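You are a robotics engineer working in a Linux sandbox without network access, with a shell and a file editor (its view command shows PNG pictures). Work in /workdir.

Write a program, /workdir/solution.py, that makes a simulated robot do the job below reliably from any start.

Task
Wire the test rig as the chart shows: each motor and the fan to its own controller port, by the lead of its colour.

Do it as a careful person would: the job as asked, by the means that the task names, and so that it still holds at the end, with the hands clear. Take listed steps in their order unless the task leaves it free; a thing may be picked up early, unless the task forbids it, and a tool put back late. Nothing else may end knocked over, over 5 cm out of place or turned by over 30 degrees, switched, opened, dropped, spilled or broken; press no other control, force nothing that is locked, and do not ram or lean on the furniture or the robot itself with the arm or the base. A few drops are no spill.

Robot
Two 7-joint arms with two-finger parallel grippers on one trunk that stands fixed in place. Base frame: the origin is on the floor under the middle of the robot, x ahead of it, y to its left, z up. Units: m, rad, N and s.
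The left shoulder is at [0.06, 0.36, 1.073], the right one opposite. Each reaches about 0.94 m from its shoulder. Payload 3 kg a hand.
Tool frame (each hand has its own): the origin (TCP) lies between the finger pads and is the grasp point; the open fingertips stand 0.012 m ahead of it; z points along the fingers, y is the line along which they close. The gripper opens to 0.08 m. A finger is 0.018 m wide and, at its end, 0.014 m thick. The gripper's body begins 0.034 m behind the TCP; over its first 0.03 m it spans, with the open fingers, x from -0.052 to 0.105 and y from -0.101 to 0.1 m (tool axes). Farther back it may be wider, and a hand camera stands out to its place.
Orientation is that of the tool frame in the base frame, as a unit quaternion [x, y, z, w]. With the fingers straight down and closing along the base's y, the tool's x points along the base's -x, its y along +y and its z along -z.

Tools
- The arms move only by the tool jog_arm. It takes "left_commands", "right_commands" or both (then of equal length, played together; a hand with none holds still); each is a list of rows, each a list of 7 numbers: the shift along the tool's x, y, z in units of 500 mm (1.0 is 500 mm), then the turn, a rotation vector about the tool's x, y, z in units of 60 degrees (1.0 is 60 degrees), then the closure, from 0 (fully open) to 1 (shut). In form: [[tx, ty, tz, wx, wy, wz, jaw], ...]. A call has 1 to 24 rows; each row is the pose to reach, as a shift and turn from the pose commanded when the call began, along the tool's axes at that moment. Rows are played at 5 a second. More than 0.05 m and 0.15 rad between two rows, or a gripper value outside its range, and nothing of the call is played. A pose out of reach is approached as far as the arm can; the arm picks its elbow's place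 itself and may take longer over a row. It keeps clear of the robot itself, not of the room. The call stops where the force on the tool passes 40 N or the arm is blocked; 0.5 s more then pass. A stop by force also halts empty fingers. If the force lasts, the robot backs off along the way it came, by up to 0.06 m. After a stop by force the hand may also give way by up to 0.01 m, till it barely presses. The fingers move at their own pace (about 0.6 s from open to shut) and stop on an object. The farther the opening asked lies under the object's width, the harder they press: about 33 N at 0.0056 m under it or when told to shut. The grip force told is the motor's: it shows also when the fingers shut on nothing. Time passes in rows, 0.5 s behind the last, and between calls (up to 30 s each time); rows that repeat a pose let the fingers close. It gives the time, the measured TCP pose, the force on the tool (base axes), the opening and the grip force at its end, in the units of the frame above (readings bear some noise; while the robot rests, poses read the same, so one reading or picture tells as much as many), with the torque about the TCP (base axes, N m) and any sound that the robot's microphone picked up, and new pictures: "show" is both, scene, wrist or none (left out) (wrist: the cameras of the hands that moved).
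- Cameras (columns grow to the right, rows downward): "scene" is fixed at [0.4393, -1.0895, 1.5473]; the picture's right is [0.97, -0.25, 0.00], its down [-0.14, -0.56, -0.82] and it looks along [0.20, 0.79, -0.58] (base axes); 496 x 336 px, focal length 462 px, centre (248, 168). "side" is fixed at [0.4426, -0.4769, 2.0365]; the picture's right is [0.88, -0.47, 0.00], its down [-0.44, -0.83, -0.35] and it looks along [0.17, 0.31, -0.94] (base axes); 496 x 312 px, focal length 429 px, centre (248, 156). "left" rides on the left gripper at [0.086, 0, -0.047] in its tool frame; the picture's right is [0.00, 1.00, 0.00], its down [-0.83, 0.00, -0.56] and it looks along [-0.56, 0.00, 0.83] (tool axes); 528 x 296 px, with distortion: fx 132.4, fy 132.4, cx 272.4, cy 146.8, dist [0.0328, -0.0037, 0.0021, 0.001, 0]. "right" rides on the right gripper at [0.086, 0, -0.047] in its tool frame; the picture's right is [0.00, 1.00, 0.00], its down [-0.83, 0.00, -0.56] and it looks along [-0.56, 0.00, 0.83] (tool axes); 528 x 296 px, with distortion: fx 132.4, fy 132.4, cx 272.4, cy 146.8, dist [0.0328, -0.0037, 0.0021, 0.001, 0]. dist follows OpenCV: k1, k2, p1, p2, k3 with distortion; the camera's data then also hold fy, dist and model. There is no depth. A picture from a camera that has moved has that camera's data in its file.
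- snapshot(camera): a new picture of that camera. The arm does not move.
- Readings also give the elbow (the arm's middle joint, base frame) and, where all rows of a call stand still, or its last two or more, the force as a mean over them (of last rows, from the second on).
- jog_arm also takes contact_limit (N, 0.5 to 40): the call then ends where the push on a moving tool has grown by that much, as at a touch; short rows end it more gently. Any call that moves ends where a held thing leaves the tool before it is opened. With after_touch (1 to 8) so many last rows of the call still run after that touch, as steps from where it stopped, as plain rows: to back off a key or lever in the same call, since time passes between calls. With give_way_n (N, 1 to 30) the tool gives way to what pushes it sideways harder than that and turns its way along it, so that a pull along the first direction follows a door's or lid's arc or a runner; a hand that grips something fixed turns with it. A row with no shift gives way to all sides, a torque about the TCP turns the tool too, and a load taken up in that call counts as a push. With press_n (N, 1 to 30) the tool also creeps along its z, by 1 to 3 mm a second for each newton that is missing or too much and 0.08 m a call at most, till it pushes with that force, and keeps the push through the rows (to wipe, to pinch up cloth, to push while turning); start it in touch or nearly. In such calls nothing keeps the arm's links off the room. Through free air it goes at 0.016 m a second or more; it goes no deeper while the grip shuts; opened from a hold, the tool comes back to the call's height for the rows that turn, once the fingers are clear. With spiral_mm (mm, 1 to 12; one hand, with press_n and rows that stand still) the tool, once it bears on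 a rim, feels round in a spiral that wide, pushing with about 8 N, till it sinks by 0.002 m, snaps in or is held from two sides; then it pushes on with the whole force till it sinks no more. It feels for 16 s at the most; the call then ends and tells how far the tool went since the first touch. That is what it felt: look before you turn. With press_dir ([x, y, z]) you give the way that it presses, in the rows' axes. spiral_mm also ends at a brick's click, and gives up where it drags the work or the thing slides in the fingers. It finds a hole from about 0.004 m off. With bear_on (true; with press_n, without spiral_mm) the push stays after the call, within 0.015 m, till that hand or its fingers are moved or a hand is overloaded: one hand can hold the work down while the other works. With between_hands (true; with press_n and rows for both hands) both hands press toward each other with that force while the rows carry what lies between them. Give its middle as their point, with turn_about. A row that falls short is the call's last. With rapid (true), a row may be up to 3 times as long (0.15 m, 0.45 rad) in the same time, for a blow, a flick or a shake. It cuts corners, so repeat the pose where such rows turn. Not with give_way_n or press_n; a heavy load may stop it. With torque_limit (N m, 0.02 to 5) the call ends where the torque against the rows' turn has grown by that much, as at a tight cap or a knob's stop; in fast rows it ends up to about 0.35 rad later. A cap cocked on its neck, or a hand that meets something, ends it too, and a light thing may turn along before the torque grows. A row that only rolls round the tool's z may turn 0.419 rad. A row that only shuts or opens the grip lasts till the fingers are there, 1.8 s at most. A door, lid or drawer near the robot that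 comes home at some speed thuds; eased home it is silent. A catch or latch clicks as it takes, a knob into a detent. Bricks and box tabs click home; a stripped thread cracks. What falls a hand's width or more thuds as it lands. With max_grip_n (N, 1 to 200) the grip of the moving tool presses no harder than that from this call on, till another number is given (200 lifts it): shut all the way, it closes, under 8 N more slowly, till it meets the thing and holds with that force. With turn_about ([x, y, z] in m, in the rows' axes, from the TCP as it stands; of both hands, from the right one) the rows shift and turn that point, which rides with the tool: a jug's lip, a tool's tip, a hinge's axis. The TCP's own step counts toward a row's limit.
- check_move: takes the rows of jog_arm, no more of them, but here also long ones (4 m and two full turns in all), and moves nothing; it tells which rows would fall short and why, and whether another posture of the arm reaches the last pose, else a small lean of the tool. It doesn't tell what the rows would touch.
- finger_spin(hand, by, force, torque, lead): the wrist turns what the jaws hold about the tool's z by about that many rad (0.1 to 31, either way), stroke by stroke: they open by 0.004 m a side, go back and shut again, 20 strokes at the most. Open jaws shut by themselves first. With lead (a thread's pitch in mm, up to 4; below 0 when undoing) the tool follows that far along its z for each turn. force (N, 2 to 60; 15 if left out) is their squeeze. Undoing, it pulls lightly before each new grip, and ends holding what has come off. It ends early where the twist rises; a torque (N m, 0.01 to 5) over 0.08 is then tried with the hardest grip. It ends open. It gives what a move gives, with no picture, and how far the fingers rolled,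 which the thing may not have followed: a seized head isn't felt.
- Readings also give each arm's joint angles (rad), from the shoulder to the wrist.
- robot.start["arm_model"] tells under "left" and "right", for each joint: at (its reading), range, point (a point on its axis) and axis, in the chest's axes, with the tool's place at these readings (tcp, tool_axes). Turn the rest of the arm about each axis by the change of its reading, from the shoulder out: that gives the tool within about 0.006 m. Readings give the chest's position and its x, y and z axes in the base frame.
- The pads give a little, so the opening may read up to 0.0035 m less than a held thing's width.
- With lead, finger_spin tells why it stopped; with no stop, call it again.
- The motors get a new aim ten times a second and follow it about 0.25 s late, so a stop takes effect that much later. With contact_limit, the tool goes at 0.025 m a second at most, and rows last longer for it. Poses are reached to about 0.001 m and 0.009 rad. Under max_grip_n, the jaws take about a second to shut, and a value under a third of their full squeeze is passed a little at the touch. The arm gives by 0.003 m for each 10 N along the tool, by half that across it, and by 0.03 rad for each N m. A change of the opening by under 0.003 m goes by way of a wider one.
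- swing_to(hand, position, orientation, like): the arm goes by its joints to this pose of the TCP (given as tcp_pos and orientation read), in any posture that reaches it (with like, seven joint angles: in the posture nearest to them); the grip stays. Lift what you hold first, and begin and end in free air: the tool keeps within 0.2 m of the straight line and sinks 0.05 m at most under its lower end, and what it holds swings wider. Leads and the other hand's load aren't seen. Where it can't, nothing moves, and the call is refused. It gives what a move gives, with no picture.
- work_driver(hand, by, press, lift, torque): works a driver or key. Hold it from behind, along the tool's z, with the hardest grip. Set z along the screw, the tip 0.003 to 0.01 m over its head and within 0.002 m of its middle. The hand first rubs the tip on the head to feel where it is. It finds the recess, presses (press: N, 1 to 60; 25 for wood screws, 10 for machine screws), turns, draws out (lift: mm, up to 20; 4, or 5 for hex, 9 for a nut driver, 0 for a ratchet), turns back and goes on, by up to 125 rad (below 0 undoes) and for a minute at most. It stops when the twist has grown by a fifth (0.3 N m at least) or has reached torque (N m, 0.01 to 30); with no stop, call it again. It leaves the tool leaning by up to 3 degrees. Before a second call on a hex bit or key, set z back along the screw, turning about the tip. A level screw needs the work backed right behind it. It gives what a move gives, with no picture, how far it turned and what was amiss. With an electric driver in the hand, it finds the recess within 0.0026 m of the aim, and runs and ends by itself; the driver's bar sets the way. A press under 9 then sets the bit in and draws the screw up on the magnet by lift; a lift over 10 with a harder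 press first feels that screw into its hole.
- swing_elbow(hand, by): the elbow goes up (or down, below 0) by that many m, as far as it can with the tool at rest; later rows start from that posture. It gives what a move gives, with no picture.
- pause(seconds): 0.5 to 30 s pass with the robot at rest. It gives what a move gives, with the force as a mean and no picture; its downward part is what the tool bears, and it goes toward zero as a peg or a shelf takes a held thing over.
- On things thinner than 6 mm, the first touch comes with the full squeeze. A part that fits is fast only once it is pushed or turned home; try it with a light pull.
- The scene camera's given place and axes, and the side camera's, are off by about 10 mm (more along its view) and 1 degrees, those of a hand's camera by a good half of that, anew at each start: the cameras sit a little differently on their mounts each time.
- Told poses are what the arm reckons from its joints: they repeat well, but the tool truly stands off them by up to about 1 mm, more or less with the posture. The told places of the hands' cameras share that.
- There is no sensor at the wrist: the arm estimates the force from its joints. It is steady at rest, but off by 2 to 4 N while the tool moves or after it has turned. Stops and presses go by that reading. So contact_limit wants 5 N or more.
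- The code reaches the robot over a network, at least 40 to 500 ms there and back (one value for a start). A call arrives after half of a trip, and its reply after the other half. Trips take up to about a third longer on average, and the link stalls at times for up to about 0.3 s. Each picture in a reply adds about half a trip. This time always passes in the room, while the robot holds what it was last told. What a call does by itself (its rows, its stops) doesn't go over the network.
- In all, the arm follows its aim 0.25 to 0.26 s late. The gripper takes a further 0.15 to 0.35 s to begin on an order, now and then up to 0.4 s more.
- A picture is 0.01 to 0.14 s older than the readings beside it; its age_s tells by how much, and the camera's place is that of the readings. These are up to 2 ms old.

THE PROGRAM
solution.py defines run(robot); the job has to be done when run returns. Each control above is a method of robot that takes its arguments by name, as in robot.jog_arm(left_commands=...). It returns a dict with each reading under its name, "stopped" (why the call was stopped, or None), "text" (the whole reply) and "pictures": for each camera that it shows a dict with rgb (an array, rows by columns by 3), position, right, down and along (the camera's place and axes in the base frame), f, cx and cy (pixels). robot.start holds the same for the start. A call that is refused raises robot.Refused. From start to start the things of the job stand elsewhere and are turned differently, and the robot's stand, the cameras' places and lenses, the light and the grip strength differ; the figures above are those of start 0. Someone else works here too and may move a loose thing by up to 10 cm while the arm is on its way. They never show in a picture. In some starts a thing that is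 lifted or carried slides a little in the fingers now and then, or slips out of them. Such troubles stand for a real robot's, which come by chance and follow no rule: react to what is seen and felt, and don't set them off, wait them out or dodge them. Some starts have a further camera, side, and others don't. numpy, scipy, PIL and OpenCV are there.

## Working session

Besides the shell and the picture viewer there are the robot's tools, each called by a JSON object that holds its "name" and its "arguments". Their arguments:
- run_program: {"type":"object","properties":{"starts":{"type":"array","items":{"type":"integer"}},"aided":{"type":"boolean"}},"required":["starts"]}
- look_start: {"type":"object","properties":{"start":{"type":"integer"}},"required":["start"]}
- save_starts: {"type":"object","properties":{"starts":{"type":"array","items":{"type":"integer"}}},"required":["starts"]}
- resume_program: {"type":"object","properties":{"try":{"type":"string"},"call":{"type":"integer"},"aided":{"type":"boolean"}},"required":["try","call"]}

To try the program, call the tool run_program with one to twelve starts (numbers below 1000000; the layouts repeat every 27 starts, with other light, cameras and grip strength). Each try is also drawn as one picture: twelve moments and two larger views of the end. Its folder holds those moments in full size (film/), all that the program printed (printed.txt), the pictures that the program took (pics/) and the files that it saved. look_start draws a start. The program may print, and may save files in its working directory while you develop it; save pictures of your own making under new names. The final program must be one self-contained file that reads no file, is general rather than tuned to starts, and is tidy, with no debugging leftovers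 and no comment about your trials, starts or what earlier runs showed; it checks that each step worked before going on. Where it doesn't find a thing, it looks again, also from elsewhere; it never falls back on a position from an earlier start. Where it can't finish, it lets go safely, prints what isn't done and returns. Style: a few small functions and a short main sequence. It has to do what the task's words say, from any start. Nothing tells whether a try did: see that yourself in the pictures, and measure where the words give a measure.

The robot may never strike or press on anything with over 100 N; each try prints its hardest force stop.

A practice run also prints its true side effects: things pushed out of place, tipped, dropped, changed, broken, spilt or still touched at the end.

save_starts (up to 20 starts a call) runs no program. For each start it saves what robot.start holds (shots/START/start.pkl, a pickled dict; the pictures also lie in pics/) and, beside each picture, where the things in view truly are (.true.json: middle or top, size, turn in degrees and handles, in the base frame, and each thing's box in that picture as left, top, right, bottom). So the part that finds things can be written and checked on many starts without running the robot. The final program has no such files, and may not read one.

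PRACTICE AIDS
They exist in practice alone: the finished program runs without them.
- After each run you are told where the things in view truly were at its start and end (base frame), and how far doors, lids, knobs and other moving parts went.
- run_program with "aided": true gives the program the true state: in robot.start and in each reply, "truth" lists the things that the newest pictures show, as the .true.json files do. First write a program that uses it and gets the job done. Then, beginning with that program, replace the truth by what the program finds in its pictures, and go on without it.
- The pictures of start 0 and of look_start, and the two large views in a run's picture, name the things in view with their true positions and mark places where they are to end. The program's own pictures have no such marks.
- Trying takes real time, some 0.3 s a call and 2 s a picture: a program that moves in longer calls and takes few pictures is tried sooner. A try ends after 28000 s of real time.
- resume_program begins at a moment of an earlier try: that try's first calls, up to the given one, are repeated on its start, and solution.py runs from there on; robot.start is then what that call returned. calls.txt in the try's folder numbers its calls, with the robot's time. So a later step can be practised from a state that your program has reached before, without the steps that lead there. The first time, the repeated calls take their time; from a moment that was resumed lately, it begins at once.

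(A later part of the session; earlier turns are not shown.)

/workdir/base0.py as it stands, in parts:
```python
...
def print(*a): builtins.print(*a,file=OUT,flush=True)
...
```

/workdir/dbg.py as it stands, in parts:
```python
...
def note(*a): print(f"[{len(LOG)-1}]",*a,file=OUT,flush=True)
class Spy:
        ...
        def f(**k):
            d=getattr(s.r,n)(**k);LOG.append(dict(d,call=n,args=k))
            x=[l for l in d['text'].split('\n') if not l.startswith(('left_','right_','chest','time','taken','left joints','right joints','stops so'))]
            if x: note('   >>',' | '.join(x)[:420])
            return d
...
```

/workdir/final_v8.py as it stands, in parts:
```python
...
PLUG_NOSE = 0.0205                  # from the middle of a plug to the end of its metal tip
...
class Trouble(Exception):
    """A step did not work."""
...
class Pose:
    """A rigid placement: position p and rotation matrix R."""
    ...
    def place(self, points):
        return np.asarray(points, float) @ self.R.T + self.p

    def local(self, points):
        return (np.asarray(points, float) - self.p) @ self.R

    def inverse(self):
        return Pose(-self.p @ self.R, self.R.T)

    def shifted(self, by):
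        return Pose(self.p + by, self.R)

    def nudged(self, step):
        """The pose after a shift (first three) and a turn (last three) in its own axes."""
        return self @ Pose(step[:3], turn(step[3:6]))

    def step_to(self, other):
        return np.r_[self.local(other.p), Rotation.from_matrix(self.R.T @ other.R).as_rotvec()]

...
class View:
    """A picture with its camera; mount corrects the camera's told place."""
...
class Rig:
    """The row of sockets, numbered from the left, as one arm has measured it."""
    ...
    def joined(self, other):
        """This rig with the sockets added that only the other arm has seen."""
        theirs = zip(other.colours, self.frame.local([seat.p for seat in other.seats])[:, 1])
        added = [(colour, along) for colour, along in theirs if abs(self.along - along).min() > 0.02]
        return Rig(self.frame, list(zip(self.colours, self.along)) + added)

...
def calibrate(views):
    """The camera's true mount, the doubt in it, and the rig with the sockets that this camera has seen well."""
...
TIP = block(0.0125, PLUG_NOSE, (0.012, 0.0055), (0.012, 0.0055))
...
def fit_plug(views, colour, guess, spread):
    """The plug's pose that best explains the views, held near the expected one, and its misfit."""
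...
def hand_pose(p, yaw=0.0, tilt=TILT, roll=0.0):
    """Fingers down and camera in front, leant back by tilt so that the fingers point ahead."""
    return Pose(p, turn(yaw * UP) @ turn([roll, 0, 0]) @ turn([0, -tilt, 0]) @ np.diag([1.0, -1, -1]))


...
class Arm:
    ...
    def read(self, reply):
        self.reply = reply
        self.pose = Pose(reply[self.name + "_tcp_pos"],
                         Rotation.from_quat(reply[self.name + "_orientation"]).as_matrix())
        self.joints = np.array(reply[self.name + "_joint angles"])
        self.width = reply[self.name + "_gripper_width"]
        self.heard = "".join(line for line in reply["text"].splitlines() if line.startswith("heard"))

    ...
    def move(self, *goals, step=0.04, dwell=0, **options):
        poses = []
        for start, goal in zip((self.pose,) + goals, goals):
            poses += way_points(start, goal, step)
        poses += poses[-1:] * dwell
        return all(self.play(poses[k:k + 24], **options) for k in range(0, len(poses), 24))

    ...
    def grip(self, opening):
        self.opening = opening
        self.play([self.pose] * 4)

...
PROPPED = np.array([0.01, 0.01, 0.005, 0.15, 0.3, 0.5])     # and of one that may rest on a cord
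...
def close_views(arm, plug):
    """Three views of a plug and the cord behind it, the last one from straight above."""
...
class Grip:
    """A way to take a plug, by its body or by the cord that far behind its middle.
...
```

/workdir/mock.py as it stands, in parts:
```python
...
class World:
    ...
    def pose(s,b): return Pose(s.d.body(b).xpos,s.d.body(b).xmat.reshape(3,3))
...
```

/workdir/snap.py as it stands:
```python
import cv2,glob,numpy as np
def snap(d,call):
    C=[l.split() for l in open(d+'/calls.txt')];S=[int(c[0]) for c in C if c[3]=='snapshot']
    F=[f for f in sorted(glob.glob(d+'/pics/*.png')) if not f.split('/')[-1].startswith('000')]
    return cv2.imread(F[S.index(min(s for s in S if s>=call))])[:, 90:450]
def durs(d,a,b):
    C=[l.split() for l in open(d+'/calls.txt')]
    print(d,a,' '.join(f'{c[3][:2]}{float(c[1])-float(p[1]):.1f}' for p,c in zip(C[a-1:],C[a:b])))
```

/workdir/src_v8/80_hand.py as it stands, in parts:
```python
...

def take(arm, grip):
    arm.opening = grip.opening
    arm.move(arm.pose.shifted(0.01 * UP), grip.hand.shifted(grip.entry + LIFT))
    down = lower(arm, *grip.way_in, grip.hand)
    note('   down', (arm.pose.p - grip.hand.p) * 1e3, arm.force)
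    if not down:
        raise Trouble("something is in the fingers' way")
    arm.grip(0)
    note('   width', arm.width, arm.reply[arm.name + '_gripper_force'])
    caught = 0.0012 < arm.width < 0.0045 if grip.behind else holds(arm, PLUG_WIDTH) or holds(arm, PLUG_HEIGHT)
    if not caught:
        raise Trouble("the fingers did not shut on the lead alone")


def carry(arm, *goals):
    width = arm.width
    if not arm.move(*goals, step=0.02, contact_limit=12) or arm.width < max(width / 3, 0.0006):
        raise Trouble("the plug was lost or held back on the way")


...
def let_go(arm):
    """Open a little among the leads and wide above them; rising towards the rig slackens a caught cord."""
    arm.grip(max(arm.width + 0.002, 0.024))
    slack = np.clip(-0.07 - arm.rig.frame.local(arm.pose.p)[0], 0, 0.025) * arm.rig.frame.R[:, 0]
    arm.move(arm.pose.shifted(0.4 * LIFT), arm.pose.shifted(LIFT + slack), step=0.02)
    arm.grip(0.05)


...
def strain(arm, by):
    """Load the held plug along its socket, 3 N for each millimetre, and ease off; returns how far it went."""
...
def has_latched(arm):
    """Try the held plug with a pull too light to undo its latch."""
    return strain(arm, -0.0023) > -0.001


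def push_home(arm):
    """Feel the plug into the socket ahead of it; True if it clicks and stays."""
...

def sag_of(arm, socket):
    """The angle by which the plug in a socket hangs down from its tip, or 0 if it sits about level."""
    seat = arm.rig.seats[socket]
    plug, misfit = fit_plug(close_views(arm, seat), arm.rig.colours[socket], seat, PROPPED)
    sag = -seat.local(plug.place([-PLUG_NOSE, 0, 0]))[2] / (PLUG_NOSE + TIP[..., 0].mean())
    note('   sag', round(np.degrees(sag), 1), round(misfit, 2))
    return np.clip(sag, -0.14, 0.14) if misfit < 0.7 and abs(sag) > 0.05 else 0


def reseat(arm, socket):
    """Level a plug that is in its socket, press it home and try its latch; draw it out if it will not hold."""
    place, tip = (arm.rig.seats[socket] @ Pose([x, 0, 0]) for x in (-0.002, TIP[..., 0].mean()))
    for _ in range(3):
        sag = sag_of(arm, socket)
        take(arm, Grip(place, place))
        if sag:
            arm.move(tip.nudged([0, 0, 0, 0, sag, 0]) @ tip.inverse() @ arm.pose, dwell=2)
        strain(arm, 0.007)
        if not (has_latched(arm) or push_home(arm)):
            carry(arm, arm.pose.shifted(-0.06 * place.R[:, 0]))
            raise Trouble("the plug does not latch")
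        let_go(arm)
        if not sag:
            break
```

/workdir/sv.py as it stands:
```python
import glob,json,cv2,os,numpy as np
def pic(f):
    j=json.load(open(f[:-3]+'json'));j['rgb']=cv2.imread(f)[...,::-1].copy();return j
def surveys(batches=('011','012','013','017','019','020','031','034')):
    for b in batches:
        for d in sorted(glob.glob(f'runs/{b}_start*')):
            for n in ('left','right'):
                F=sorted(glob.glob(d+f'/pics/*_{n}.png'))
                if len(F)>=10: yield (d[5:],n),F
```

```bash
cd /workdir && python - <<'E'
from snap import *
d='runs/040_start261'
for a,b in((303,320),(331,349),(361,380),(390,410),(492,507),(511,523),(526,541),(545,560),(606,617),(625,636)):durs(d,a,b)
C=[l.split() for l in open(d+'/calls.txt')];print([int(c[0]) for c in C if c[3]=='snapshot' and 290<int(c[0])<630])
def t(n):
    im=snap(d,n).copy();cv2.putText(im,str(n),(5,285),0,.6,(255,255,255),2);return im
im=np.vstack([np.hstack([t(n) for n in r]) for r in ((303,331,338,361),(369,388,395,407),(492,511,526,606))])
cv2.imwrite('v/a.png',cv2.resize(im,None,fx=1.3,fy=1.3,interpolation=cv2.INTER_CUBIC))
E
```

```text
runs/040_start261 303 jo2.9 jo1.4 jo3.8 jo2.0 jo1.9 jo2.7 jo4.1 jo1.4 jo2.0 jo2.0 jo1.4 jo1.9 jo1.6 jo2.6 sn0.3 jo1.1 sn0.3
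runs/040_start261 331 jo4.0 jo1.4 jo2.4 jo2.0 jo2.8 jo2.4 sn0.3 jo2.4 jo5.1 jo1.4 jo1.0 jo2.0 jo1.4 jo1.9 jo1.8 jo2.7 sn0.3 jo1.2
runs/040_start261 361 jo3.1 jo1.3 jo3.6 jo2.0 jo2.0 jo2.6 jo7.0 sn0.3 jo2.5 jo5.6 jo1.4 jo1.0 jo1.9 jo1.4 jo2.0 jo1.8 sw1.6 jo2.6 sn0.3
runs/040_start261 390 jo1.3 jo2.6 jo2.0 jo2.8 jo7.4 sn0.2 jo2.4 jo12.2 jo1.4 jo1.0 jo2.0 jo1.4 jo2.0 jo2.2 jo2.6 sn0.2 jo1.2 sn0.3 jo3.6 jo1.6
runs/040_start261 492 jo1.7 jo1.4 jo2.4 jo1.8 jo1.7 jo1.0 jo1.4 jo1.0 jo2.1 jo1.4 jo2.0 jo2.2 jo1.7 jo1.6 sn0.3
runs/040_start261 511 jo1.7 jo1.4 jo2.4 jo2.0 jo2.0 jo1.3 jo2.0 jo2.0 jo1.0 jo1.4 sn0.3 jo1.9
runs/040_start261 526 jo1.8 jo1.4 jo2.3 jo2.0 jo1.8 jo1.0 jo1.4 jo1.0 jo2.2 jo1.3 jo2.0 jo1.8 jo1.0 jo1.6 sn0.3
runs/040_start261 545 jo1.8 jo1.4 jo2.4 jo2.0 jo1.7 jo1.0 jo1.4 jo1.0 jo1.8 jo1.4 jo1.9 jo1.8 jo1.0 jo1.8 sn0.3
runs/040_start261 606 jo1.7 jo1.4 jo2.5 jo2.0 jo2.0 jo1.4 jo2.0 jo2.1 jo2.6 sn0.3 jo1.1
runs/040_start261 625 jo1.7 jo1.4 jo2.4 jo2.0 jo2.0 jo1.4 jo2.0 jo1.9 jo2.9 sn0.3 jo1.1
[292, 294, 296, 299, 301, 303, 318, 320, 322, 324, 327, 329, 331, 338, 348, 350, 352, 354, 357, 359, 361, 369, 380, 382, 385, 387, 389, 396, 406, 408, 411, 413, 415, 431, 433, 435, 450, 452, 454, 469, 471, 473, 488, 490, 492, 507, 509, 511, 522, 524, 526, 541, 543, 545, 560, 562, 564, 579, 581, 583, 597, 599, 602, 604, 606, 616, 618, 621, 623, 625]
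```

View /workdir/v/a.png

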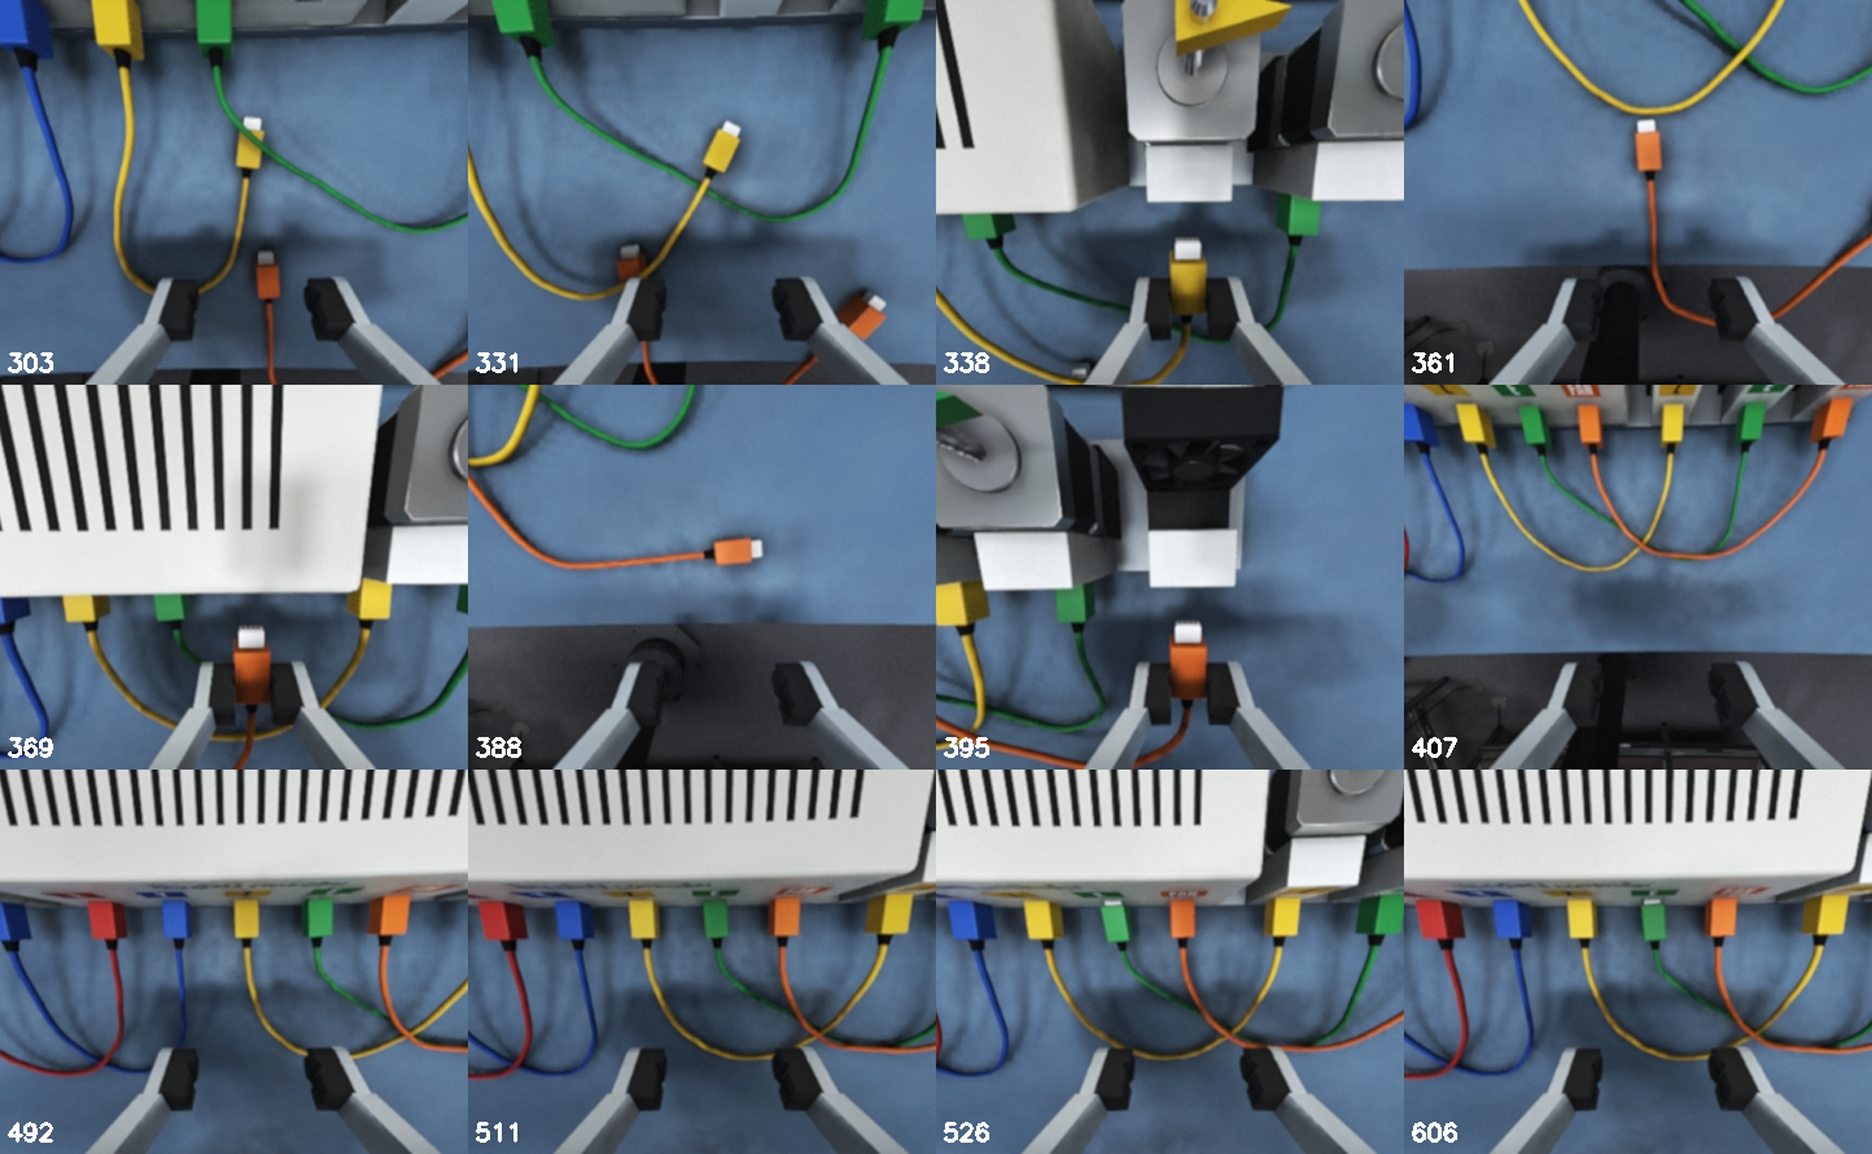

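```bash
cd /workdir && cat > peek.py <<'E'
def run(robot):
    s = robot.start
    print(s["stopped"], s["right_gripper_width"], s["right_tcp_pos"], s["right_ft_force"], s["right_ft_torque"])
E
cp peek.py solution.py; sed -n '/^def fit_plug/,/^def plug_spots/p' src/30_plug.py | head -40; grep -n "PROPPED\|^FLAT\|^FREE" src/*.py; sed -n '/^def filled_sockets/,/^def /p;/^def close_views/,/^def /p;/^def measure_plug/,/^def /p' src/60_find.py; sed -n '1,45p' src/75_grip.py
```

```text
def fit_plug(views, colour, guess, spread):
    """The plug's pose that best explains the views, held near the expected one, and its misfit."""
    plug, hidden = guess, [view.others(colour) for view in views]
    for blur in (1.6, 1.6, 1.2, 1.2, 0.8, 0.8, 0.6, 0.6, 0.6):
        rows, errors = [np.diag(1 / spread)], [guess.step_to(plug) / spread]
        misfits = []
        for view, mask in zip(views, hidden):
            patch = Patch(view, mask, plug, blur)
            misfit = patch.misfit(plug)
            size = np.linalg.norm(misfit, axis=1, keepdims=True)
            weight = 1 / (PIXEL_NOISE * np.sqrt(1 + (size / 0.05) ** 2))
            probes = np.diag([0.0003] * 3 + [0.02] * 3)
            slope = np.array([((patch.misfit(plug.nudged(probe)) - misfit) * weight).ravel() / probe.sum()
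                              for probe in probes]).T
            rows.append(slope)
            errors.append((misfit * weight).ravel())
            misfits.append(np.linalg.norm(size) / (np.linalg.norm(patch.seen - patch.share * patch.ground) + 1e-3))
        step = -np.linalg.lstsq(np.concatenate(rows), np.concatenate(errors), rcond=None)[0]
        plug = plug.nudged(1.3 * step / max(1, abs(step / ([0.004] * 3 + [0.15] * 3)).max()))
    return plug, max(misfits)


def plug_candidates(view, colour, height):
    """Places at this height where the picture shows a patch of the colour thicker than a cord."""
    cell = 0.0015
    xs, ys = np.arange(0.42, 0.9, cell), view.camera.p[1] + np.arange(-0.5, 0.5, cell)
    grid = lattice(xs, ys, [height]).reshape(len(xs), len(ys), 3)
    bulk = cv2.GaussianBlur(view.sample(view.lead(colour), grid), (0, 0), 5)
    peaks = (bulk == cv2.dilate(bulk, np.ones((13, 13)))) & (bulk > 0.45) & (bulk < 0.995)
    return [place for place in grid[peaks] if view.sees(place + [[-0.016, 0, 0], [0.016, 0, 0.003]]).all()]


def rough_plug(view, colour, place):
    """The flat-lying pose near a place that has colour on the body, a bright tip and a dark boot."""
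    tint = cv2.GaussianBlur(view.lead(colour), (0, 0), 0.6)
    hidden = view.others(colour)
    bright, light = np.where(hidden, 0.45, view.rgb.min(2)), np.where(hidden, 0.35, view.rgb.max(2))
    probes = [(tint, 1.0, lattice([-0.0105, -0.005, 0, 0.005, 0.0105], [-0.006, 0, 0.006], [0, 0.005])),
              (tint, -1.0, lattice([-0.01, -0.005, 0, 0.005, 0.01], [-0.012, 0.012], [0.002])),
              (bright, 1.5, lattice([0.0165, 0.019], [-0.004, 0, 0.004], [0.003])),
src/60_find.py:3:FLAT = np.array([0.01, 0.01, 0.0003, 0.01, 0.01, 0.5])      # leeway of a plug that lies on the bench
src/60_find.py:4:PROPPED = np.array([0.01, 0.01, 0.005, 0.15, 0.3, 0.5])     # and of one that may rest on a cord
src/60_find.py:50:    plug, misfit = fit_plug(views, colour, raised if 0.003 < raised.p[2] - rig.rest_z < 0.05 else flat, PROPPED)
src/80_hand.py:134:    plug, misfit = fit_plug(close_views(arm, seat), arm.rig.colours[socket], seat, PROPPED)
def filled_sockets(views, rig):
    """The sockets that show a plug of their colour."""
    top = lattice([-0.004, 0, 0.004], [-0.004, 0, 0.004], [0.005])
    return {number for number, (colour, seat) in enumerate(zip(rig.colours, rig.seats)) for view in views
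            if abs(view.camera.p[1] - seat.p[1]) < 0.3 and view.shows([colour], seat.place(top)).mean() > 0.7}


def crossing(lines):
def measure_plug(views, rig, filled, colour, expected):
    """The exact pose of the plug that close views show near the expected place."""
    sightings, lines = [], []
    for view in views:
        near = [(score, 20 * np.linalg.norm(pose.p - expected), pose)
                for score, _, pose in loose_plugs(view, rig, filled, colour)
                if np.linalg.norm(pose.p - expected) < 0.045]
        sightings += near
        lines += [(view.camera.p, pose.p) for pose in best_plugs(near, 1, 1.0)]
    if not lines:
        raise Trouble(f"the {colour} plug is no longer there")
    flat, = best_plugs(sightings, 1, 1.0)
    raised = Pose(crossing(lines), flat.R)
    plug, misfit = fit_plug(views, colour, raised if 0.003 < raised.p[2] - rig.rest_z < 0.05 else flat, PROPPED)
    note('   free fit', show(plug), misfit, raised.p, plug.R[2, 1])
    pitch = -np.arcsin(plug.R[2, 0])
    if abs(pitch) < 0.1 and plug.p[2] < rig.rest_z + 0.0025:
        (plug, misfit), pitch = fit_plug(views, colour, flat, FLAT), 0
    height = max(plug.p[2], rig.rest_z + 0.0125 * abs(pitch))
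    plug = Pose([*plug.p[:2], height], turn(plug.yaw * UP) @ turn([0, pitch, 0]))
    note('   fit', show(plug), misfit, 'cover', covering(views[-1], colour, plug), 'err', err(colour, plug))
    if misfit > 0.7 and len(lines) == len(views):
        return raised
    if misfit > 0.7 or any(np.linalg.norm(seat.p - plug.p) < 0.008 for seat in rig.seats):
        raise Trouble(f"what was seen is no loose {colour} plug")
    return plug


def close_views(arm, plug):
def close_views(arm, plug):
    """Three views of a plug and the cord behind it, the last one from straight above."""
    views = []
    for back, aside in ((0.10, 0.055), (0.10, -0.05), (0.058, 0)):
        arm.move(hand_pose(plug.place([-0.012, 0, 0]) + [-back, aside * arm.side, 0.062]), dwell=1)
        views.append(arm.look())
    return views


def covering(view, colour, plug):
# ---------------------------------------------------------------- how to take a plug

FINGERTIPS = lattice([-0.009, 0.009], [-0.022, 0.022], [0.012])
HAND = np.concatenate([lattice([-0.009, 0, 0.009], np.linspace(-0.025, 0.025, 7), [0.012, 0.004, -0.004, -0.012]),
                       lattice([-0.021, 0, 0.021], np.linspace(-0.102, 0.102, 21), [-0.034, -0.05]),
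                       lattice([-0.052], [-0.03, 0, 0.03], [-0.05]),
                       lattice([0.072, 0.108], [-0.022, 0.022], [-0.04])])
STANCES = [(0, TILT, 0), (0, 0, 0), (np.pi, 0, 0), (0, TILT, -0.2), (0, TILT, 0.2)]    # yaw, tilt, roll
SKEWS = (0, -0.2, 0.2, -0.4, 0.4)
ENTRIES = [(0, 0), (0, 0.02), (0, -0.02), (-0.025, 0), (0, 0.035), (0, -0.035)]


def grip_pose(clearance, yaw=0.0, tilt=TILT, roll=0.0):
    """The hand in the frame of a plug, with the fingertips that far over the bench."""
    hand = hand_pose([-0.0095 * np.sin(tilt), 0, 0], yaw, tilt, roll)
    return hand.shifted((clearance - PLUG_HEIGHT / 2 - hand.place(FINGERTIPS)[:, 2].min()) * UP)


# The hold that puts a plug in; its fingertips pass over a cord that lies beside the plug.
HOLD = grip_pose(0.0045)


class Grip:
    """A way to take a plug, by its body or by the cord that far behind its middle.

    Fingers that are set askew turn the plug into line as they shut. Where other cords hang over the
    place, the fingers come down at an entry beside it and go in low. They leave low too: by the entry,
    or else by a pull that draws the plug out from under those cords."""

    def __init__(self, plug, place, behind=0.0, stance=STANCES[0], skew=0.0, entry=(0, 0), pull=0.0):
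        self.behind = behind
        self.can_plug_in = not behind and stance == STANCES[0]
        self.hold = grip_pose(0.0015 if behind or stance[2] else 0.0045, *stance)
        self.hand = place @ Pose(R=turn(skew * UP)) @ self.hold
        self.opening = (0.013 if behind else 0.022) + 0.02 * abs(skew)
        self.entry = turn((place.yaw + skew) * UP) @ [*entry, 0]
        self.exit = pull * (place.p - plug.p) * [1, 1, 0] / behind if pull else self.entry
        self.skim = 0.012 * (1 + abs(place.R[2, 0])) if entry[1] else 0.003
        self.way_in = [self.hand.shifted(self.skim * UP + by) for by in (self.entry, 0)]
        self.way_out = [self.hand.shifted(0.003 * UP + by) for by in (0, self.exit)] if pull else self.way_in[::-1]
        self.load = np.linspace(place.p, plug.place([PLUG_NOSE - 0.004, 0, 0]), 12)
        self.effort = (5 * behind + abs(skew) + (20 * np.hypot(*entry)) ** 2 + 3 * pull
                       + 0.1 * stance[0] + 0.5 * (TILT - stance[1]) + 3 * abs(stance[2]))

    def clutter(self, others):
```

{"name": "resume_program", "arguments": {"try": "040_start261", "call": 511}}

```text
start 261: the program ran to its end; ended at 880 s after 0 calls; force stops 0; side effects: none; picture: runs/041_start261/film.png
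truly, at the start (base frame, m): red lead middle [0.621, 0.316, 0.743]; red plug middle [0.725, 0.32, 0.746], turned -117.0 degrees; red plug middle [0.68, 0.23, 0.746], turned -117.0 degrees; blue lead middle [0.629, 0.129, 0.743]; blue plug middle [0.724, 0.171, 0.746], turned -95.0 degrees; blue plug middle [0.716, 0.071, 0.746], turned -95.0 degrees; yellow lead middle [0.665, -0.004, 0.743]; yellow plug middle [0.769, 0.0, 0.746], turned -117.0 degrees; yellow plug middle [0.724, -0.09, 0.746], turned -117.0 degrees; green lead middle [0.648, -0.187, 0.743]; green plug middle [0.761, -0.163, 0.746], turned -124.0 degrees; green plug middle [0.705, -0.246, 0.746], turned -124.0 degrees; orange lead middle [0.521, -0.201, 0.739]; orange plug middle [0.624, -0.191, 0.747], turned -113.0 degrees; orange plug middle [0.585, -0.283, 0.746], turned -113.0 degrees
truly, at the end (base frame, m): red lead middle [0.695, 0.141, 0.758]; red plug middle [0.782, 0.21, 0.77], turned -90.0 degrees; red plug middle [0.782, 0.071, 0.77], turned -90.0 degrees; blue lead middle [0.693, 0.082, 0.756]; blue plug middle [0.783, 0.14, 0.77], turned -90.0 degrees; blue plug middle [0.782, 0.023, 0.77], turned -90.0 degrees; yellow lead middle [0.698, -0.107, 0.756]; yellow plug middle [0.782, -0.025, 0.77], turned -90.0 degrees; yellow plug middle [0.782, -0.19, 0.77], turned -90.0 degrees; green lead middle [0.706, -0.184, 0.755]; green plug middle [0.782, -0.075, 0.77], turned -86.0 degrees; green plug middle [0.782, -0.255, 0.77], turned -91.0 degrees; orange lead middle [0.703, -0.221, 0.759]; orange plug middle [0.782, -0.122, 0.77], turned -89.0 degrees; orange plug middle [0.782, -0.32, 0.77], turned -90.0 degrees; wiring chart middle [1.008, -0.174, 0.873], turned -92.0 degrees
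None 0.05 [0.7107, -0.0724, 0.8311] [-0.4, 1.3, 0.7] [-0.22, -0.09, -0.1]
```

{"name": "resume_program", "arguments": {"try": "040_start261", "call": 515}}

```text
start 261: the program ran to its end; ended at 887 s after 0 calls; force stops 0; side effects: lead e a is still touched; lead e a does not stay where it was left; picture: runs/042_start261/film.png
truly, at the start (base frame, m): red lead middle [0.621, 0.316, 0.743]; red plug middle [0.725, 0.32, 0.746], turned -117.0 degrees; red plug middle [0.68, 0.23, 0.746], turned -117.0 degrees; blue lead middle [0.629, 0.129, 0.743]; blue plug middle [0.724, 0.171, 0.746], turned -95.0 degrees; blue plug middle [0.716, 0.071, 0.746], turned -95.0 degrees; yellow lead middle [0.665, -0.004, 0.743]; yellow plug middle [0.769, 0.0, 0.746], turned -117.0 degrees; yellow plug middle [0.724, -0.09, 0.746], turned -117.0 degrees; green lead middle [0.648, -0.187, 0.743]; green plug middle [0.761, -0.163, 0.746], turned -124.0 degrees; green plug middle [0.705, -0.246, 0.746], turned -124.0 degrees; orange lead middle [0.521, -0.201, 0.739]; orange plug middle [0.624, -0.191, 0.747], turned -113.0 degrees; orange plug middle [0.585, -0.283, 0.746], turned -113.0 degrees
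truly, at the end (base frame, m): red lead middle [0.695, 0.141, 0.758]; red plug middle [0.782, 0.21, 0.77], turned -90.0 degrees; red plug middle [0.782, 0.071, 0.77], turned -90.0 degrees; blue lead middle [0.693, 0.082, 0.756]; blue plug middle [0.783, 0.14, 0.77], turned -90.0 degrees; blue plug middle [0.782, 0.023, 0.77], turned -90.0 degrees; yellow lead middle [0.698, -0.107, 0.756]; yellow plug middle [0.782, -0.025, 0.77], turned -90.0 degrees; yellow plug middle [0.782, -0.19, 0.77], turned -90.0 degrees; green lead middle [0.706, -0.181, 0.751]; green plug middle [0.781, -0.073, 0.766], turned -90.0 degrees; green plug middle [0.782, -0.255, 0.77], turned -91.0 degrees; orange lead middle [0.703, -0.221, 0.759]; orange plug middle [0.782, -0.122, 0.77], turned -89.0 degrees; orange plug middle [0.782, -0.32, 0.77], turned -90.0 degrees; wiring chart middle [1.008, -0.174, 0.873], turned -92.0 degrees
None 0.0 [0.7746, -0.0711, 0.7842] [-0.5, 0.2, 2.4] [-0.07, -0.03, 0.03]
```

```bash
cd /workdir && cp final_v8.py solution.py
```

```text
(no output)
```

```bash
cd /workdir && cat > t_261.py <<'E'
from sv import *
from final_v8 import *
import sys,pickle
np.set_printoptions(precision=1,suppress=True,linewidth=220)
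def load(d):
    C=[l.split() for l in open(d+'/calls.txt')];S=[int(c[0]) for c in C if c[3]=='snapshot']
    F=[f for f in sorted(glob.glob(d+'/pics/*.png')) if not f.split('/')[-1].startswith('000')]
    cal={n:calibrate([View(pic(f)) for f in sorted(glob.glob(d+f'/pics/*_{n}.png'))[:11]]) for n in('left','right')}
    return S,F,cal
for d in sys.argv[1:]:
    S,F,cal=load(d);E=[]
    if d.endswith('t261'): pickle.dump({n:(c[0],c[2].frame.p,c[2].frame.R,list(zip(c[2].colours,c[2].along))) for n,c in cal.items()},open('cal261.pkl','wb'))
    for i in range(22,len(F)):
        n=F[i].split('_')[-1][:-4];m,_,rig=cal[n];j=json.load(open(F[i][:-3]+'json'))
        for seat,c in zip(rig.seats,rig.colours):
            want=hand_pose(seat.place([-0.012,0,0])+[-.058,0,.062]).place([.086,0,-.047])
            if S[i]-S[i-2]==4 and abs(want[1]-j['position'][1])<.003 and j['position'][2]>.868 and np.linalg.norm(want-j['position'])<.02:
                plug,mis=fit_plug([View(pic(f),m) for f in F[i-2:i+1]],c,seat,PROPPED);e=seat.local(plug.p)*1e3;E.append([np.linalg.norm(e),mis*10])
                if np.linalg.norm(e)>2 or mis>.5:print('  ',S[i],c,e,np.degrees(seat.step_to(plug)[3:]),round(mis,2))
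    print(d,len(E),np.max(E,0) if E else '')
E
export OMP_NUM_THREADS=1; python t_261.py runs/040_start261; (python t_261.py runs/035_start{196,216,219,220,229,239} >a.txt & python t_261.py runs/036_start{244,249,251,253,257,260} > b.txt; wait); cat a.txt b.txt; sed -n '/^def boot/,/^def /p;/^def keep/,/^def /p' dbg.py; cat mkboot.py
```

```text
   606 green [-1.1 -1.1 -2.8] [  2.3 -11.4   5.8] 0.32
   625 green [-1.8 -2.6 -3. ] [  1.5 -14.6  11.5] 0.33
   644 green [-0.2 -0.6 -0.3] [1.5 1.  9.4] 0.9
   663 green [-0.3 -0.4  0.3] [1.6 2.6 6.9] 0.95
   682 green [-0.2 -0.3  0.1] [2.6 2.4 6.9] 0.94
   701 green [-0.3 -0.3  0.2] [1.9 2.  6.3] 0.94
   720 green [-0.2 -0.6  0.2] [1.  2.2 7.9] 0.9
   739 green [-0.4 -0.4  0.6] [1.  2.7 6.6] 0.94
runs/040_start261 18 [4.4 9.5]
runs/035_start196 10 [1.  3.8]
runs/035_start216 11 [1.  2.8]
runs/035_start219 11 [1.7 4. ]
runs/035_start220 11 [1.8 3.8]
runs/035_start229 10 [1.1 2.7]
runs/035_start239 11 [1.3 3.8]
runs/036_start244 10 [0.8 3.4]
runs/036_start249 10 [1.2 3.4]
runs/036_start251 10 [1.  3.7]
runs/036_start253 11 [1.1 2.9]
runs/036_start257 11 [1.5 4. ]
   475 green [ 0.1  0.2 -2.5] [ 0.5 -9.3 -0.1] 0.28
runs/036_start260 11 [2.5 2.9]
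def boot(robot,arms):
    if robot.start['time_s']<1: return False
    B=pickle.load(open('/workdir/boot.pkl','rb'));DBG['boot']=B
    for a in arms:
        m,p,R,cols,along=B['cal'][a.name][:5];a.mount=m;a.rig=Rig(Pose(p,R),list(zip(cols,along)));a.posture=a.joints
    return True
def keep(job):
def keep(job):
    DBG['cal']={a.name:(a.mount,a.rig.frame.p,a.rig.frame.R,a.rig.colours,a.rig.along) for a in job.arms}
    if 'boot' in DBG: job.tries=Counter(DBG['boot']['tries'])
import sys,pickle
D=pickle.load(open(f'runs/{sys.argv[1]}/dbg.pkl','rb'))
pickle.dump(dict(cal=D['cal'],latched=[int(c) for c in sys.argv[2]],tries=[int(c) for c in sys.argv[-1]]),open('boot.pkl','wb'))
```

```bash
cd /workdir && python - <<'E'
import re,pickle
def sub(f,a,b):
    s=open(f).read();assert s.count(a)==1,(f,a);open(f,'w').write(s.replace(a,b))
f='src/80_hand.py'
sub(f,'''def take(arm, grip):
    arm.opening = grip.opening
''','''def take(arm, grip, leeway=0.0):
    arm.opening = grip.opening + leeway
''')
s=open(f).read();i=s.index('def sag_of')
s=s[:i]+'''def seating(arm, socket):
    """The angle by which the plug in a socket sags (0 if it is about level), and whether it is out of line."""
    seat = arm.rig.seats[socket]
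    plug, misfit = fit_plug(close_views(arm, seat), arm.rig.colours[socket], seat, PROPPED)
    note('   seating', seat.local(plug.p) * 1000, misfit)
    if misfit > 0.7:
        return 0, True
    sag = -seat.local(plug.place([-PLUG_NOSE, 0, 0]))[2] / (PLUG_NOSE + TIP[..., 0].mean())
    return np.clip(sag, -0.14, 0.14) * (abs(sag) > 0.05), np.linalg.norm(plug.p - seat.p) > 0.002


def reject(arm):
    """Draw the held plug off its socket and give up this turn, so that it is put down and wired afresh."""
    carry(arm, arm.pose.shifted(-0.06 * arm.rig.frame.R[:, 0]))
    raise Trouble("the plug does not hold in its socket")


def reseat(arm, socket, missed_before):
    """Level a plug that is in its socket, press it home and try its latch; take it off if it only hangs there."""
    seat = arm.rig.seats[socket]
    place, below, tip = (seat @ Pose(p) for p in ([-0.002, 0, 0], [-0.005, 0, -0.008], [TIP[..., 0].mean(), 0, 0]))
    for _ in range(3):
        sag, out_of_line = seating(arm, socket)
        if out_of_line and missed_before:
            take(arm, Grip(below, below), leeway=0.022)
            reject(arm)
        take(arm, Grip(place, place))
        if sag:
            arm.move(tip.nudged([0, 0, 0, 0, sag, 0]) @ tip.inverse() @ arm.pose, dwell=2)
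        strain(arm, 0.007)
        if not (has_latched(arm) or push_home(arm)):
            reject(arm)
        let_go(arm)
        if not sag:
            break


'''
open(f,'w').write(s)
sub('src/90_job.py','reseat(arm, socket)','reseat(arm, socket, missed_before=self.setbacks[socket] > 0)')
C=pickle.load(open('cal261.pkl','rb'))
from final_v8 import *
R={n:Rig(Pose(c[1],c[2]),c[3]) for n,c in C.items()};J={'left':R['left'].joined(R['right']),'right':R['right'].joined(R['left'])}
pickle.dump(dict(cal={n:(C[n][0],r.frame.p,r.frame.R,r.colours,r.along) for n,r in J.items()},latched=[],tries=list(range(10))),open('boot.pkl','wb'));print([len(r.colours) for r in J.values()])
E
python mkfinal.py final_v9.py; ./mk.sh; grep -n "def note" -A8 dbg.py
```

```text
[10, 10]
unused set()
undefined set()
long lines [] lines 1382
5:def note(*a): print(f"[{len(LOG)-1}]",*a,file=OUT,flush=True)
6-class Spy:
7-    def __init__(s,r): s.r=r;s.start=r.start;s.Refused=r.Refused;LOG.append(dict(r.start,call='start',args={}))
8-    def __getattr__(s,n):
9-        def f(**k):
10-            d=getattr(s.r,n)(**k);LOG.append(dict(d,call=n,args=k))
11-            x=[l for l in d['text'].split('\n') if not l.startswith(('left_','right_','chest','time','taken','left joints','right joints','stops so'))]
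12-            if x: note('   >>',' | '.join(x)[:420])
13-            return d
```

{"name": "resume_program", "arguments": {"try": "040_start261", "call": 599}}

```text
start 261: the program ran to its end; ended at 1332 s after 218 calls; force stops 0; side effects: none; picture: runs/043_start261/film.png
truly, at the start (base frame, m): red lead middle [0.621, 0.316, 0.743]; red plug middle [0.725, 0.32, 0.746], turned -117.0 degrees; red plug middle [0.68, 0.23, 0.746], turned -117.0 degrees; blue lead middle [0.629, 0.129, 0.743]; blue plug middle [0.724, 0.171, 0.746], turned -95.0 degrees; blue plug middle [0.716, 0.071, 0.746], turned -95.0 degrees; yellow lead middle [0.665, -0.004, 0.743]; yellow plug middle [0.769, 0.0, 0.746], turned -117.0 degrees; yellow plug middle [0.724, -0.09, 0.746], turned -117.0 degrees; green lead middle [0.648, -0.187, 0.743]; green plug middle [0.761, -0.163, 0.746], turned -124.0 degrees; green plug middle [0.705, -0.246, 0.746], turned -124.0 degrees; orange lead middle [0.521, -0.201, 0.739]; orange plug middle [0.624, -0.191, 0.747], turned -113.0 degrees; orange plug middle [0.585, -0.283, 0.746], turned -113.0 degrees
truly, at the end (base frame, m): red lead middle [0.695, 0.141, 0.758]; red plug middle [0.783, 0.21, 0.77], turned -90.0 degrees; red plug middle [0.782, 0.071, 0.77], turned -90.0 degrees; blue lead middle [0.693, 0.082, 0.756]; blue plug middle [0.782, 0.14, 0.77], turned -90.0 degrees; blue plug middle [0.782, 0.023, 0.77], turned -91.0 degrees; yellow lead middle [0.698, -0.108, 0.755]; yellow plug middle [0.782, -0.025, 0.77], turned -90.0 degrees; yellow plug middle [0.782, -0.19, 0.77], turned -91.0 degrees; green lead middle [0.706, -0.181, 0.756]; green plug middle [0.782, -0.073, 0.77], turned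 -90.0 degrees; green plug middle [0.782, -0.255, 0.77], turned -90.0 degrees; orange lead middle [0.703, -0.22, 0.759]; orange plug middle [0.782, -0.121, 0.77], turned -89.0 degrees; orange plug middle [0.782, -0.32, 0.77], turned -90.0 degrees
```

{"name": "resume_program", "arguments": {"try": "040_start261", "call": 656}}

```text
start 261: the program ran to its end; ended at 1747 s after 439 calls; force stops 0; side effects: none; picture: runs/044_start261/film.png
truly, at the start (base frame, m): red lead middle [0.621, 0.316, 0.743]; red plug middle [0.725, 0.32, 0.746], turned -117.0 degrees; red plug middle [0.68, 0.23, 0.746], turned -117.0 degrees; blue lead middle [0.629, 0.129, 0.743]; blue plug middle [0.724, 0.171, 0.746], turned -95.0 degrees; blue plug middle [0.716, 0.071, 0.746], turned -95.0 degrees; yellow lead middle [0.665, -0.004, 0.743]; yellow plug middle [0.769, 0.0, 0.746], turned -117.0 degrees; yellow plug middle [0.724, -0.09, 0.746], turned -117.0 degrees; green lead middle [0.648, -0.187, 0.743]; green plug middle [0.761, -0.163, 0.746], turned -124.0 degrees; green plug middle [0.705, -0.246, 0.746], turned -124.0 degrees; orange lead middle [0.521, -0.201, 0.739]; orange plug middle [0.624, -0.191, 0.747], turned -113.0 degrees; orange plug middle [0.585, -0.283, 0.746], turned -113.0 degrees
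truly, at the end (base frame, m): red lead middle [0.695, 0.141, 0.758]; red plug middle [0.783, 0.21, 0.77], turned -90.0 degrees; red plug middle [0.782, 0.071, 0.77], turned -91.0 degrees; blue lead middle [0.693, 0.082, 0.756]; blue plug middle [0.782, 0.14, 0.77], turned -90.0 degrees; blue plug middle [0.782, 0.023, 0.77], turned -90.0 degrees; yellow lead middle [0.698, -0.108, 0.755]; yellow plug middle [0.782, -0.025, 0.77], turned -90.0 degrees; yellow plug middle [0.782, -0.19, 0.77], turned -90.0 degrees; green lead middle [0.706, -0.181, 0.756]; green plug middle [0.782, -0.073, 0.77], turned -90.0 degrees; green plug middle [0.782, -0.255, 0.77], turned -91.0 degrees; orange lead middle [0.702, -0.22, 0.759]; orange plug middle [0.782, -0.121, 0.77], turned -89.0 degrees; orange plug middle [0.782, -0.32, 0.77], turned -91.0 degrees
```

```bash
cd /workdir && cp final_v9.py solution.py; for r in 043 044; do grep -A14 "green 5" runs/${r}_start261/out.txt | awk '/CHECK|STEP/{p=/green 5/} p' | cut -c1-150 | head -40; tail -n 2 runs/${r}_start261/out.txt | cut -c1-200; echo; done
```

```text
[99] CHECK right green 5 t 1153.8 []
[106]    seating [-1.123 -1.078 -2.417] 0.28616995893115765
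[109]    down [ 0.45  -0.103  0.471] [-1.3 -0.1 -0.8]
[110]    width 0.0147 39.4
[112]    pressed 2.19975595102348 [-20.8  -6.1   3.9]
[114]    tug 0.10012114288369356 [ 3.7 -0.4 -0.9]
[124]    seating [ 0.251  0.696 -0.091] 0.2847980975734872
[127]    down [-0.05  -0.003  0.071] [-0.7  0.1 -0.2]
[128]    width 0.0151 38.8
[129]    pressed 0.20012106941674818 [-20.9  -5.4   4.7]
[131]    tug 0.10012114288380457 [ 6.9  0.6 -0.1]
[135]       true green []
[216] END 10
[218] wall 260.94759464263916 cpu 4.15229043

[99] CHECK right green 5 t 1238.1 []
[106]    seating [-0.024 -0.4    0.008] 0.9289254409950555
[109]    down [0.55  0.497 0.071] [ 0.3 -0.8  0.4]
[110]    width 0.0 29.8
[110]    TROUBLE the fingers did not shut on the lead alone
[113]       true green []
[194] CHECK right green 5 t 1373.9 []
[201]    seating [-0.012 -0.35  -0.031] 0.9342932440555393
[204]    down [ 0.05   0.4   -0.229] [-0.3  0.2  0.7]
[205]    width 0.0151 39.3
[206]    TROUBLE the plug does not hold in its socket
[210]       true green []
[215] LOOK filled [0, 1, 2, 3, 4, 6, 7, 8, 9] [('g', 5, '0.723 -0.074 37')]
[215] STEP right green 5 t 1407.5 [(5, '', 0.5, 13.2)]
[222]    free fit (0.7225 -0.0734 0.7451 yaw 35.2 up 0.3) 0.15513097289733094 [ 0.723 -0.074  0.745] 0.007607080362274539
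[222]    fit (0.7225 -0.0734 0.7461 yaw 35.1 up 0.0) 0.15661934843590097 cover 0.0 err [0. 0. 0. 0. 0. 0.]
[222]    GRIP c0.00 e0.00 k0.00 yaw35    
[225]    down [0.906 0.047 0.771] [-1.1  0.2 -0.2]
[226]    width 0.0149 38.8
[229]    in hand [0. 0. 0. 0. 0. 0.] 0.9 true [-0. -0. -0. -0. -0. -0.] cover 0.0 0.0151
[231]    >> the right tool went since the first touch: [0.008, -0.0022, 0.0018] | heard: snap | stopped in row 3 (right hand): it sank and bears again
[231]    pushed 6.800000000000182 [ 1.45  -1.206  1.671] [-1.   0.5 -1.3]
[232]    tug 0.00012121635074998388 [ 5.7  2.1 -3.3]
[236]    OK
[236]       true green []
[241] LOOK filled [0, 1, 2, 3, 4, 5, 6, 7, 8, 9] []
[337] CHECK right green 5 t 1600.1 []
[344]    seating [0.106 0.202 0.348] 0.28209395594539666
[347]    down [0.35  0.397 0.071] [0.8 0.3 0.6]
[348]    width 0.0151 39.4
[349]    pressed 0.5001208490154678 [-19.5  -5.1   3. ]
[351]    tug 0.0 [ 6.9  0.2 -1.5]
[355]       true green []
[437] END 22
[439] wall 598.1772837638855 cpu 10.296298693
```

```bash
cd /workdir && cp -r src src_v9 && python mkfinal.py && cmp solution.py final_v9.py; grep -nE "DBG|note|audit|tell\(|open\(|pickle" solution.py
```

```text
unused set()
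undefined set()
long lines [] lines 1382
```

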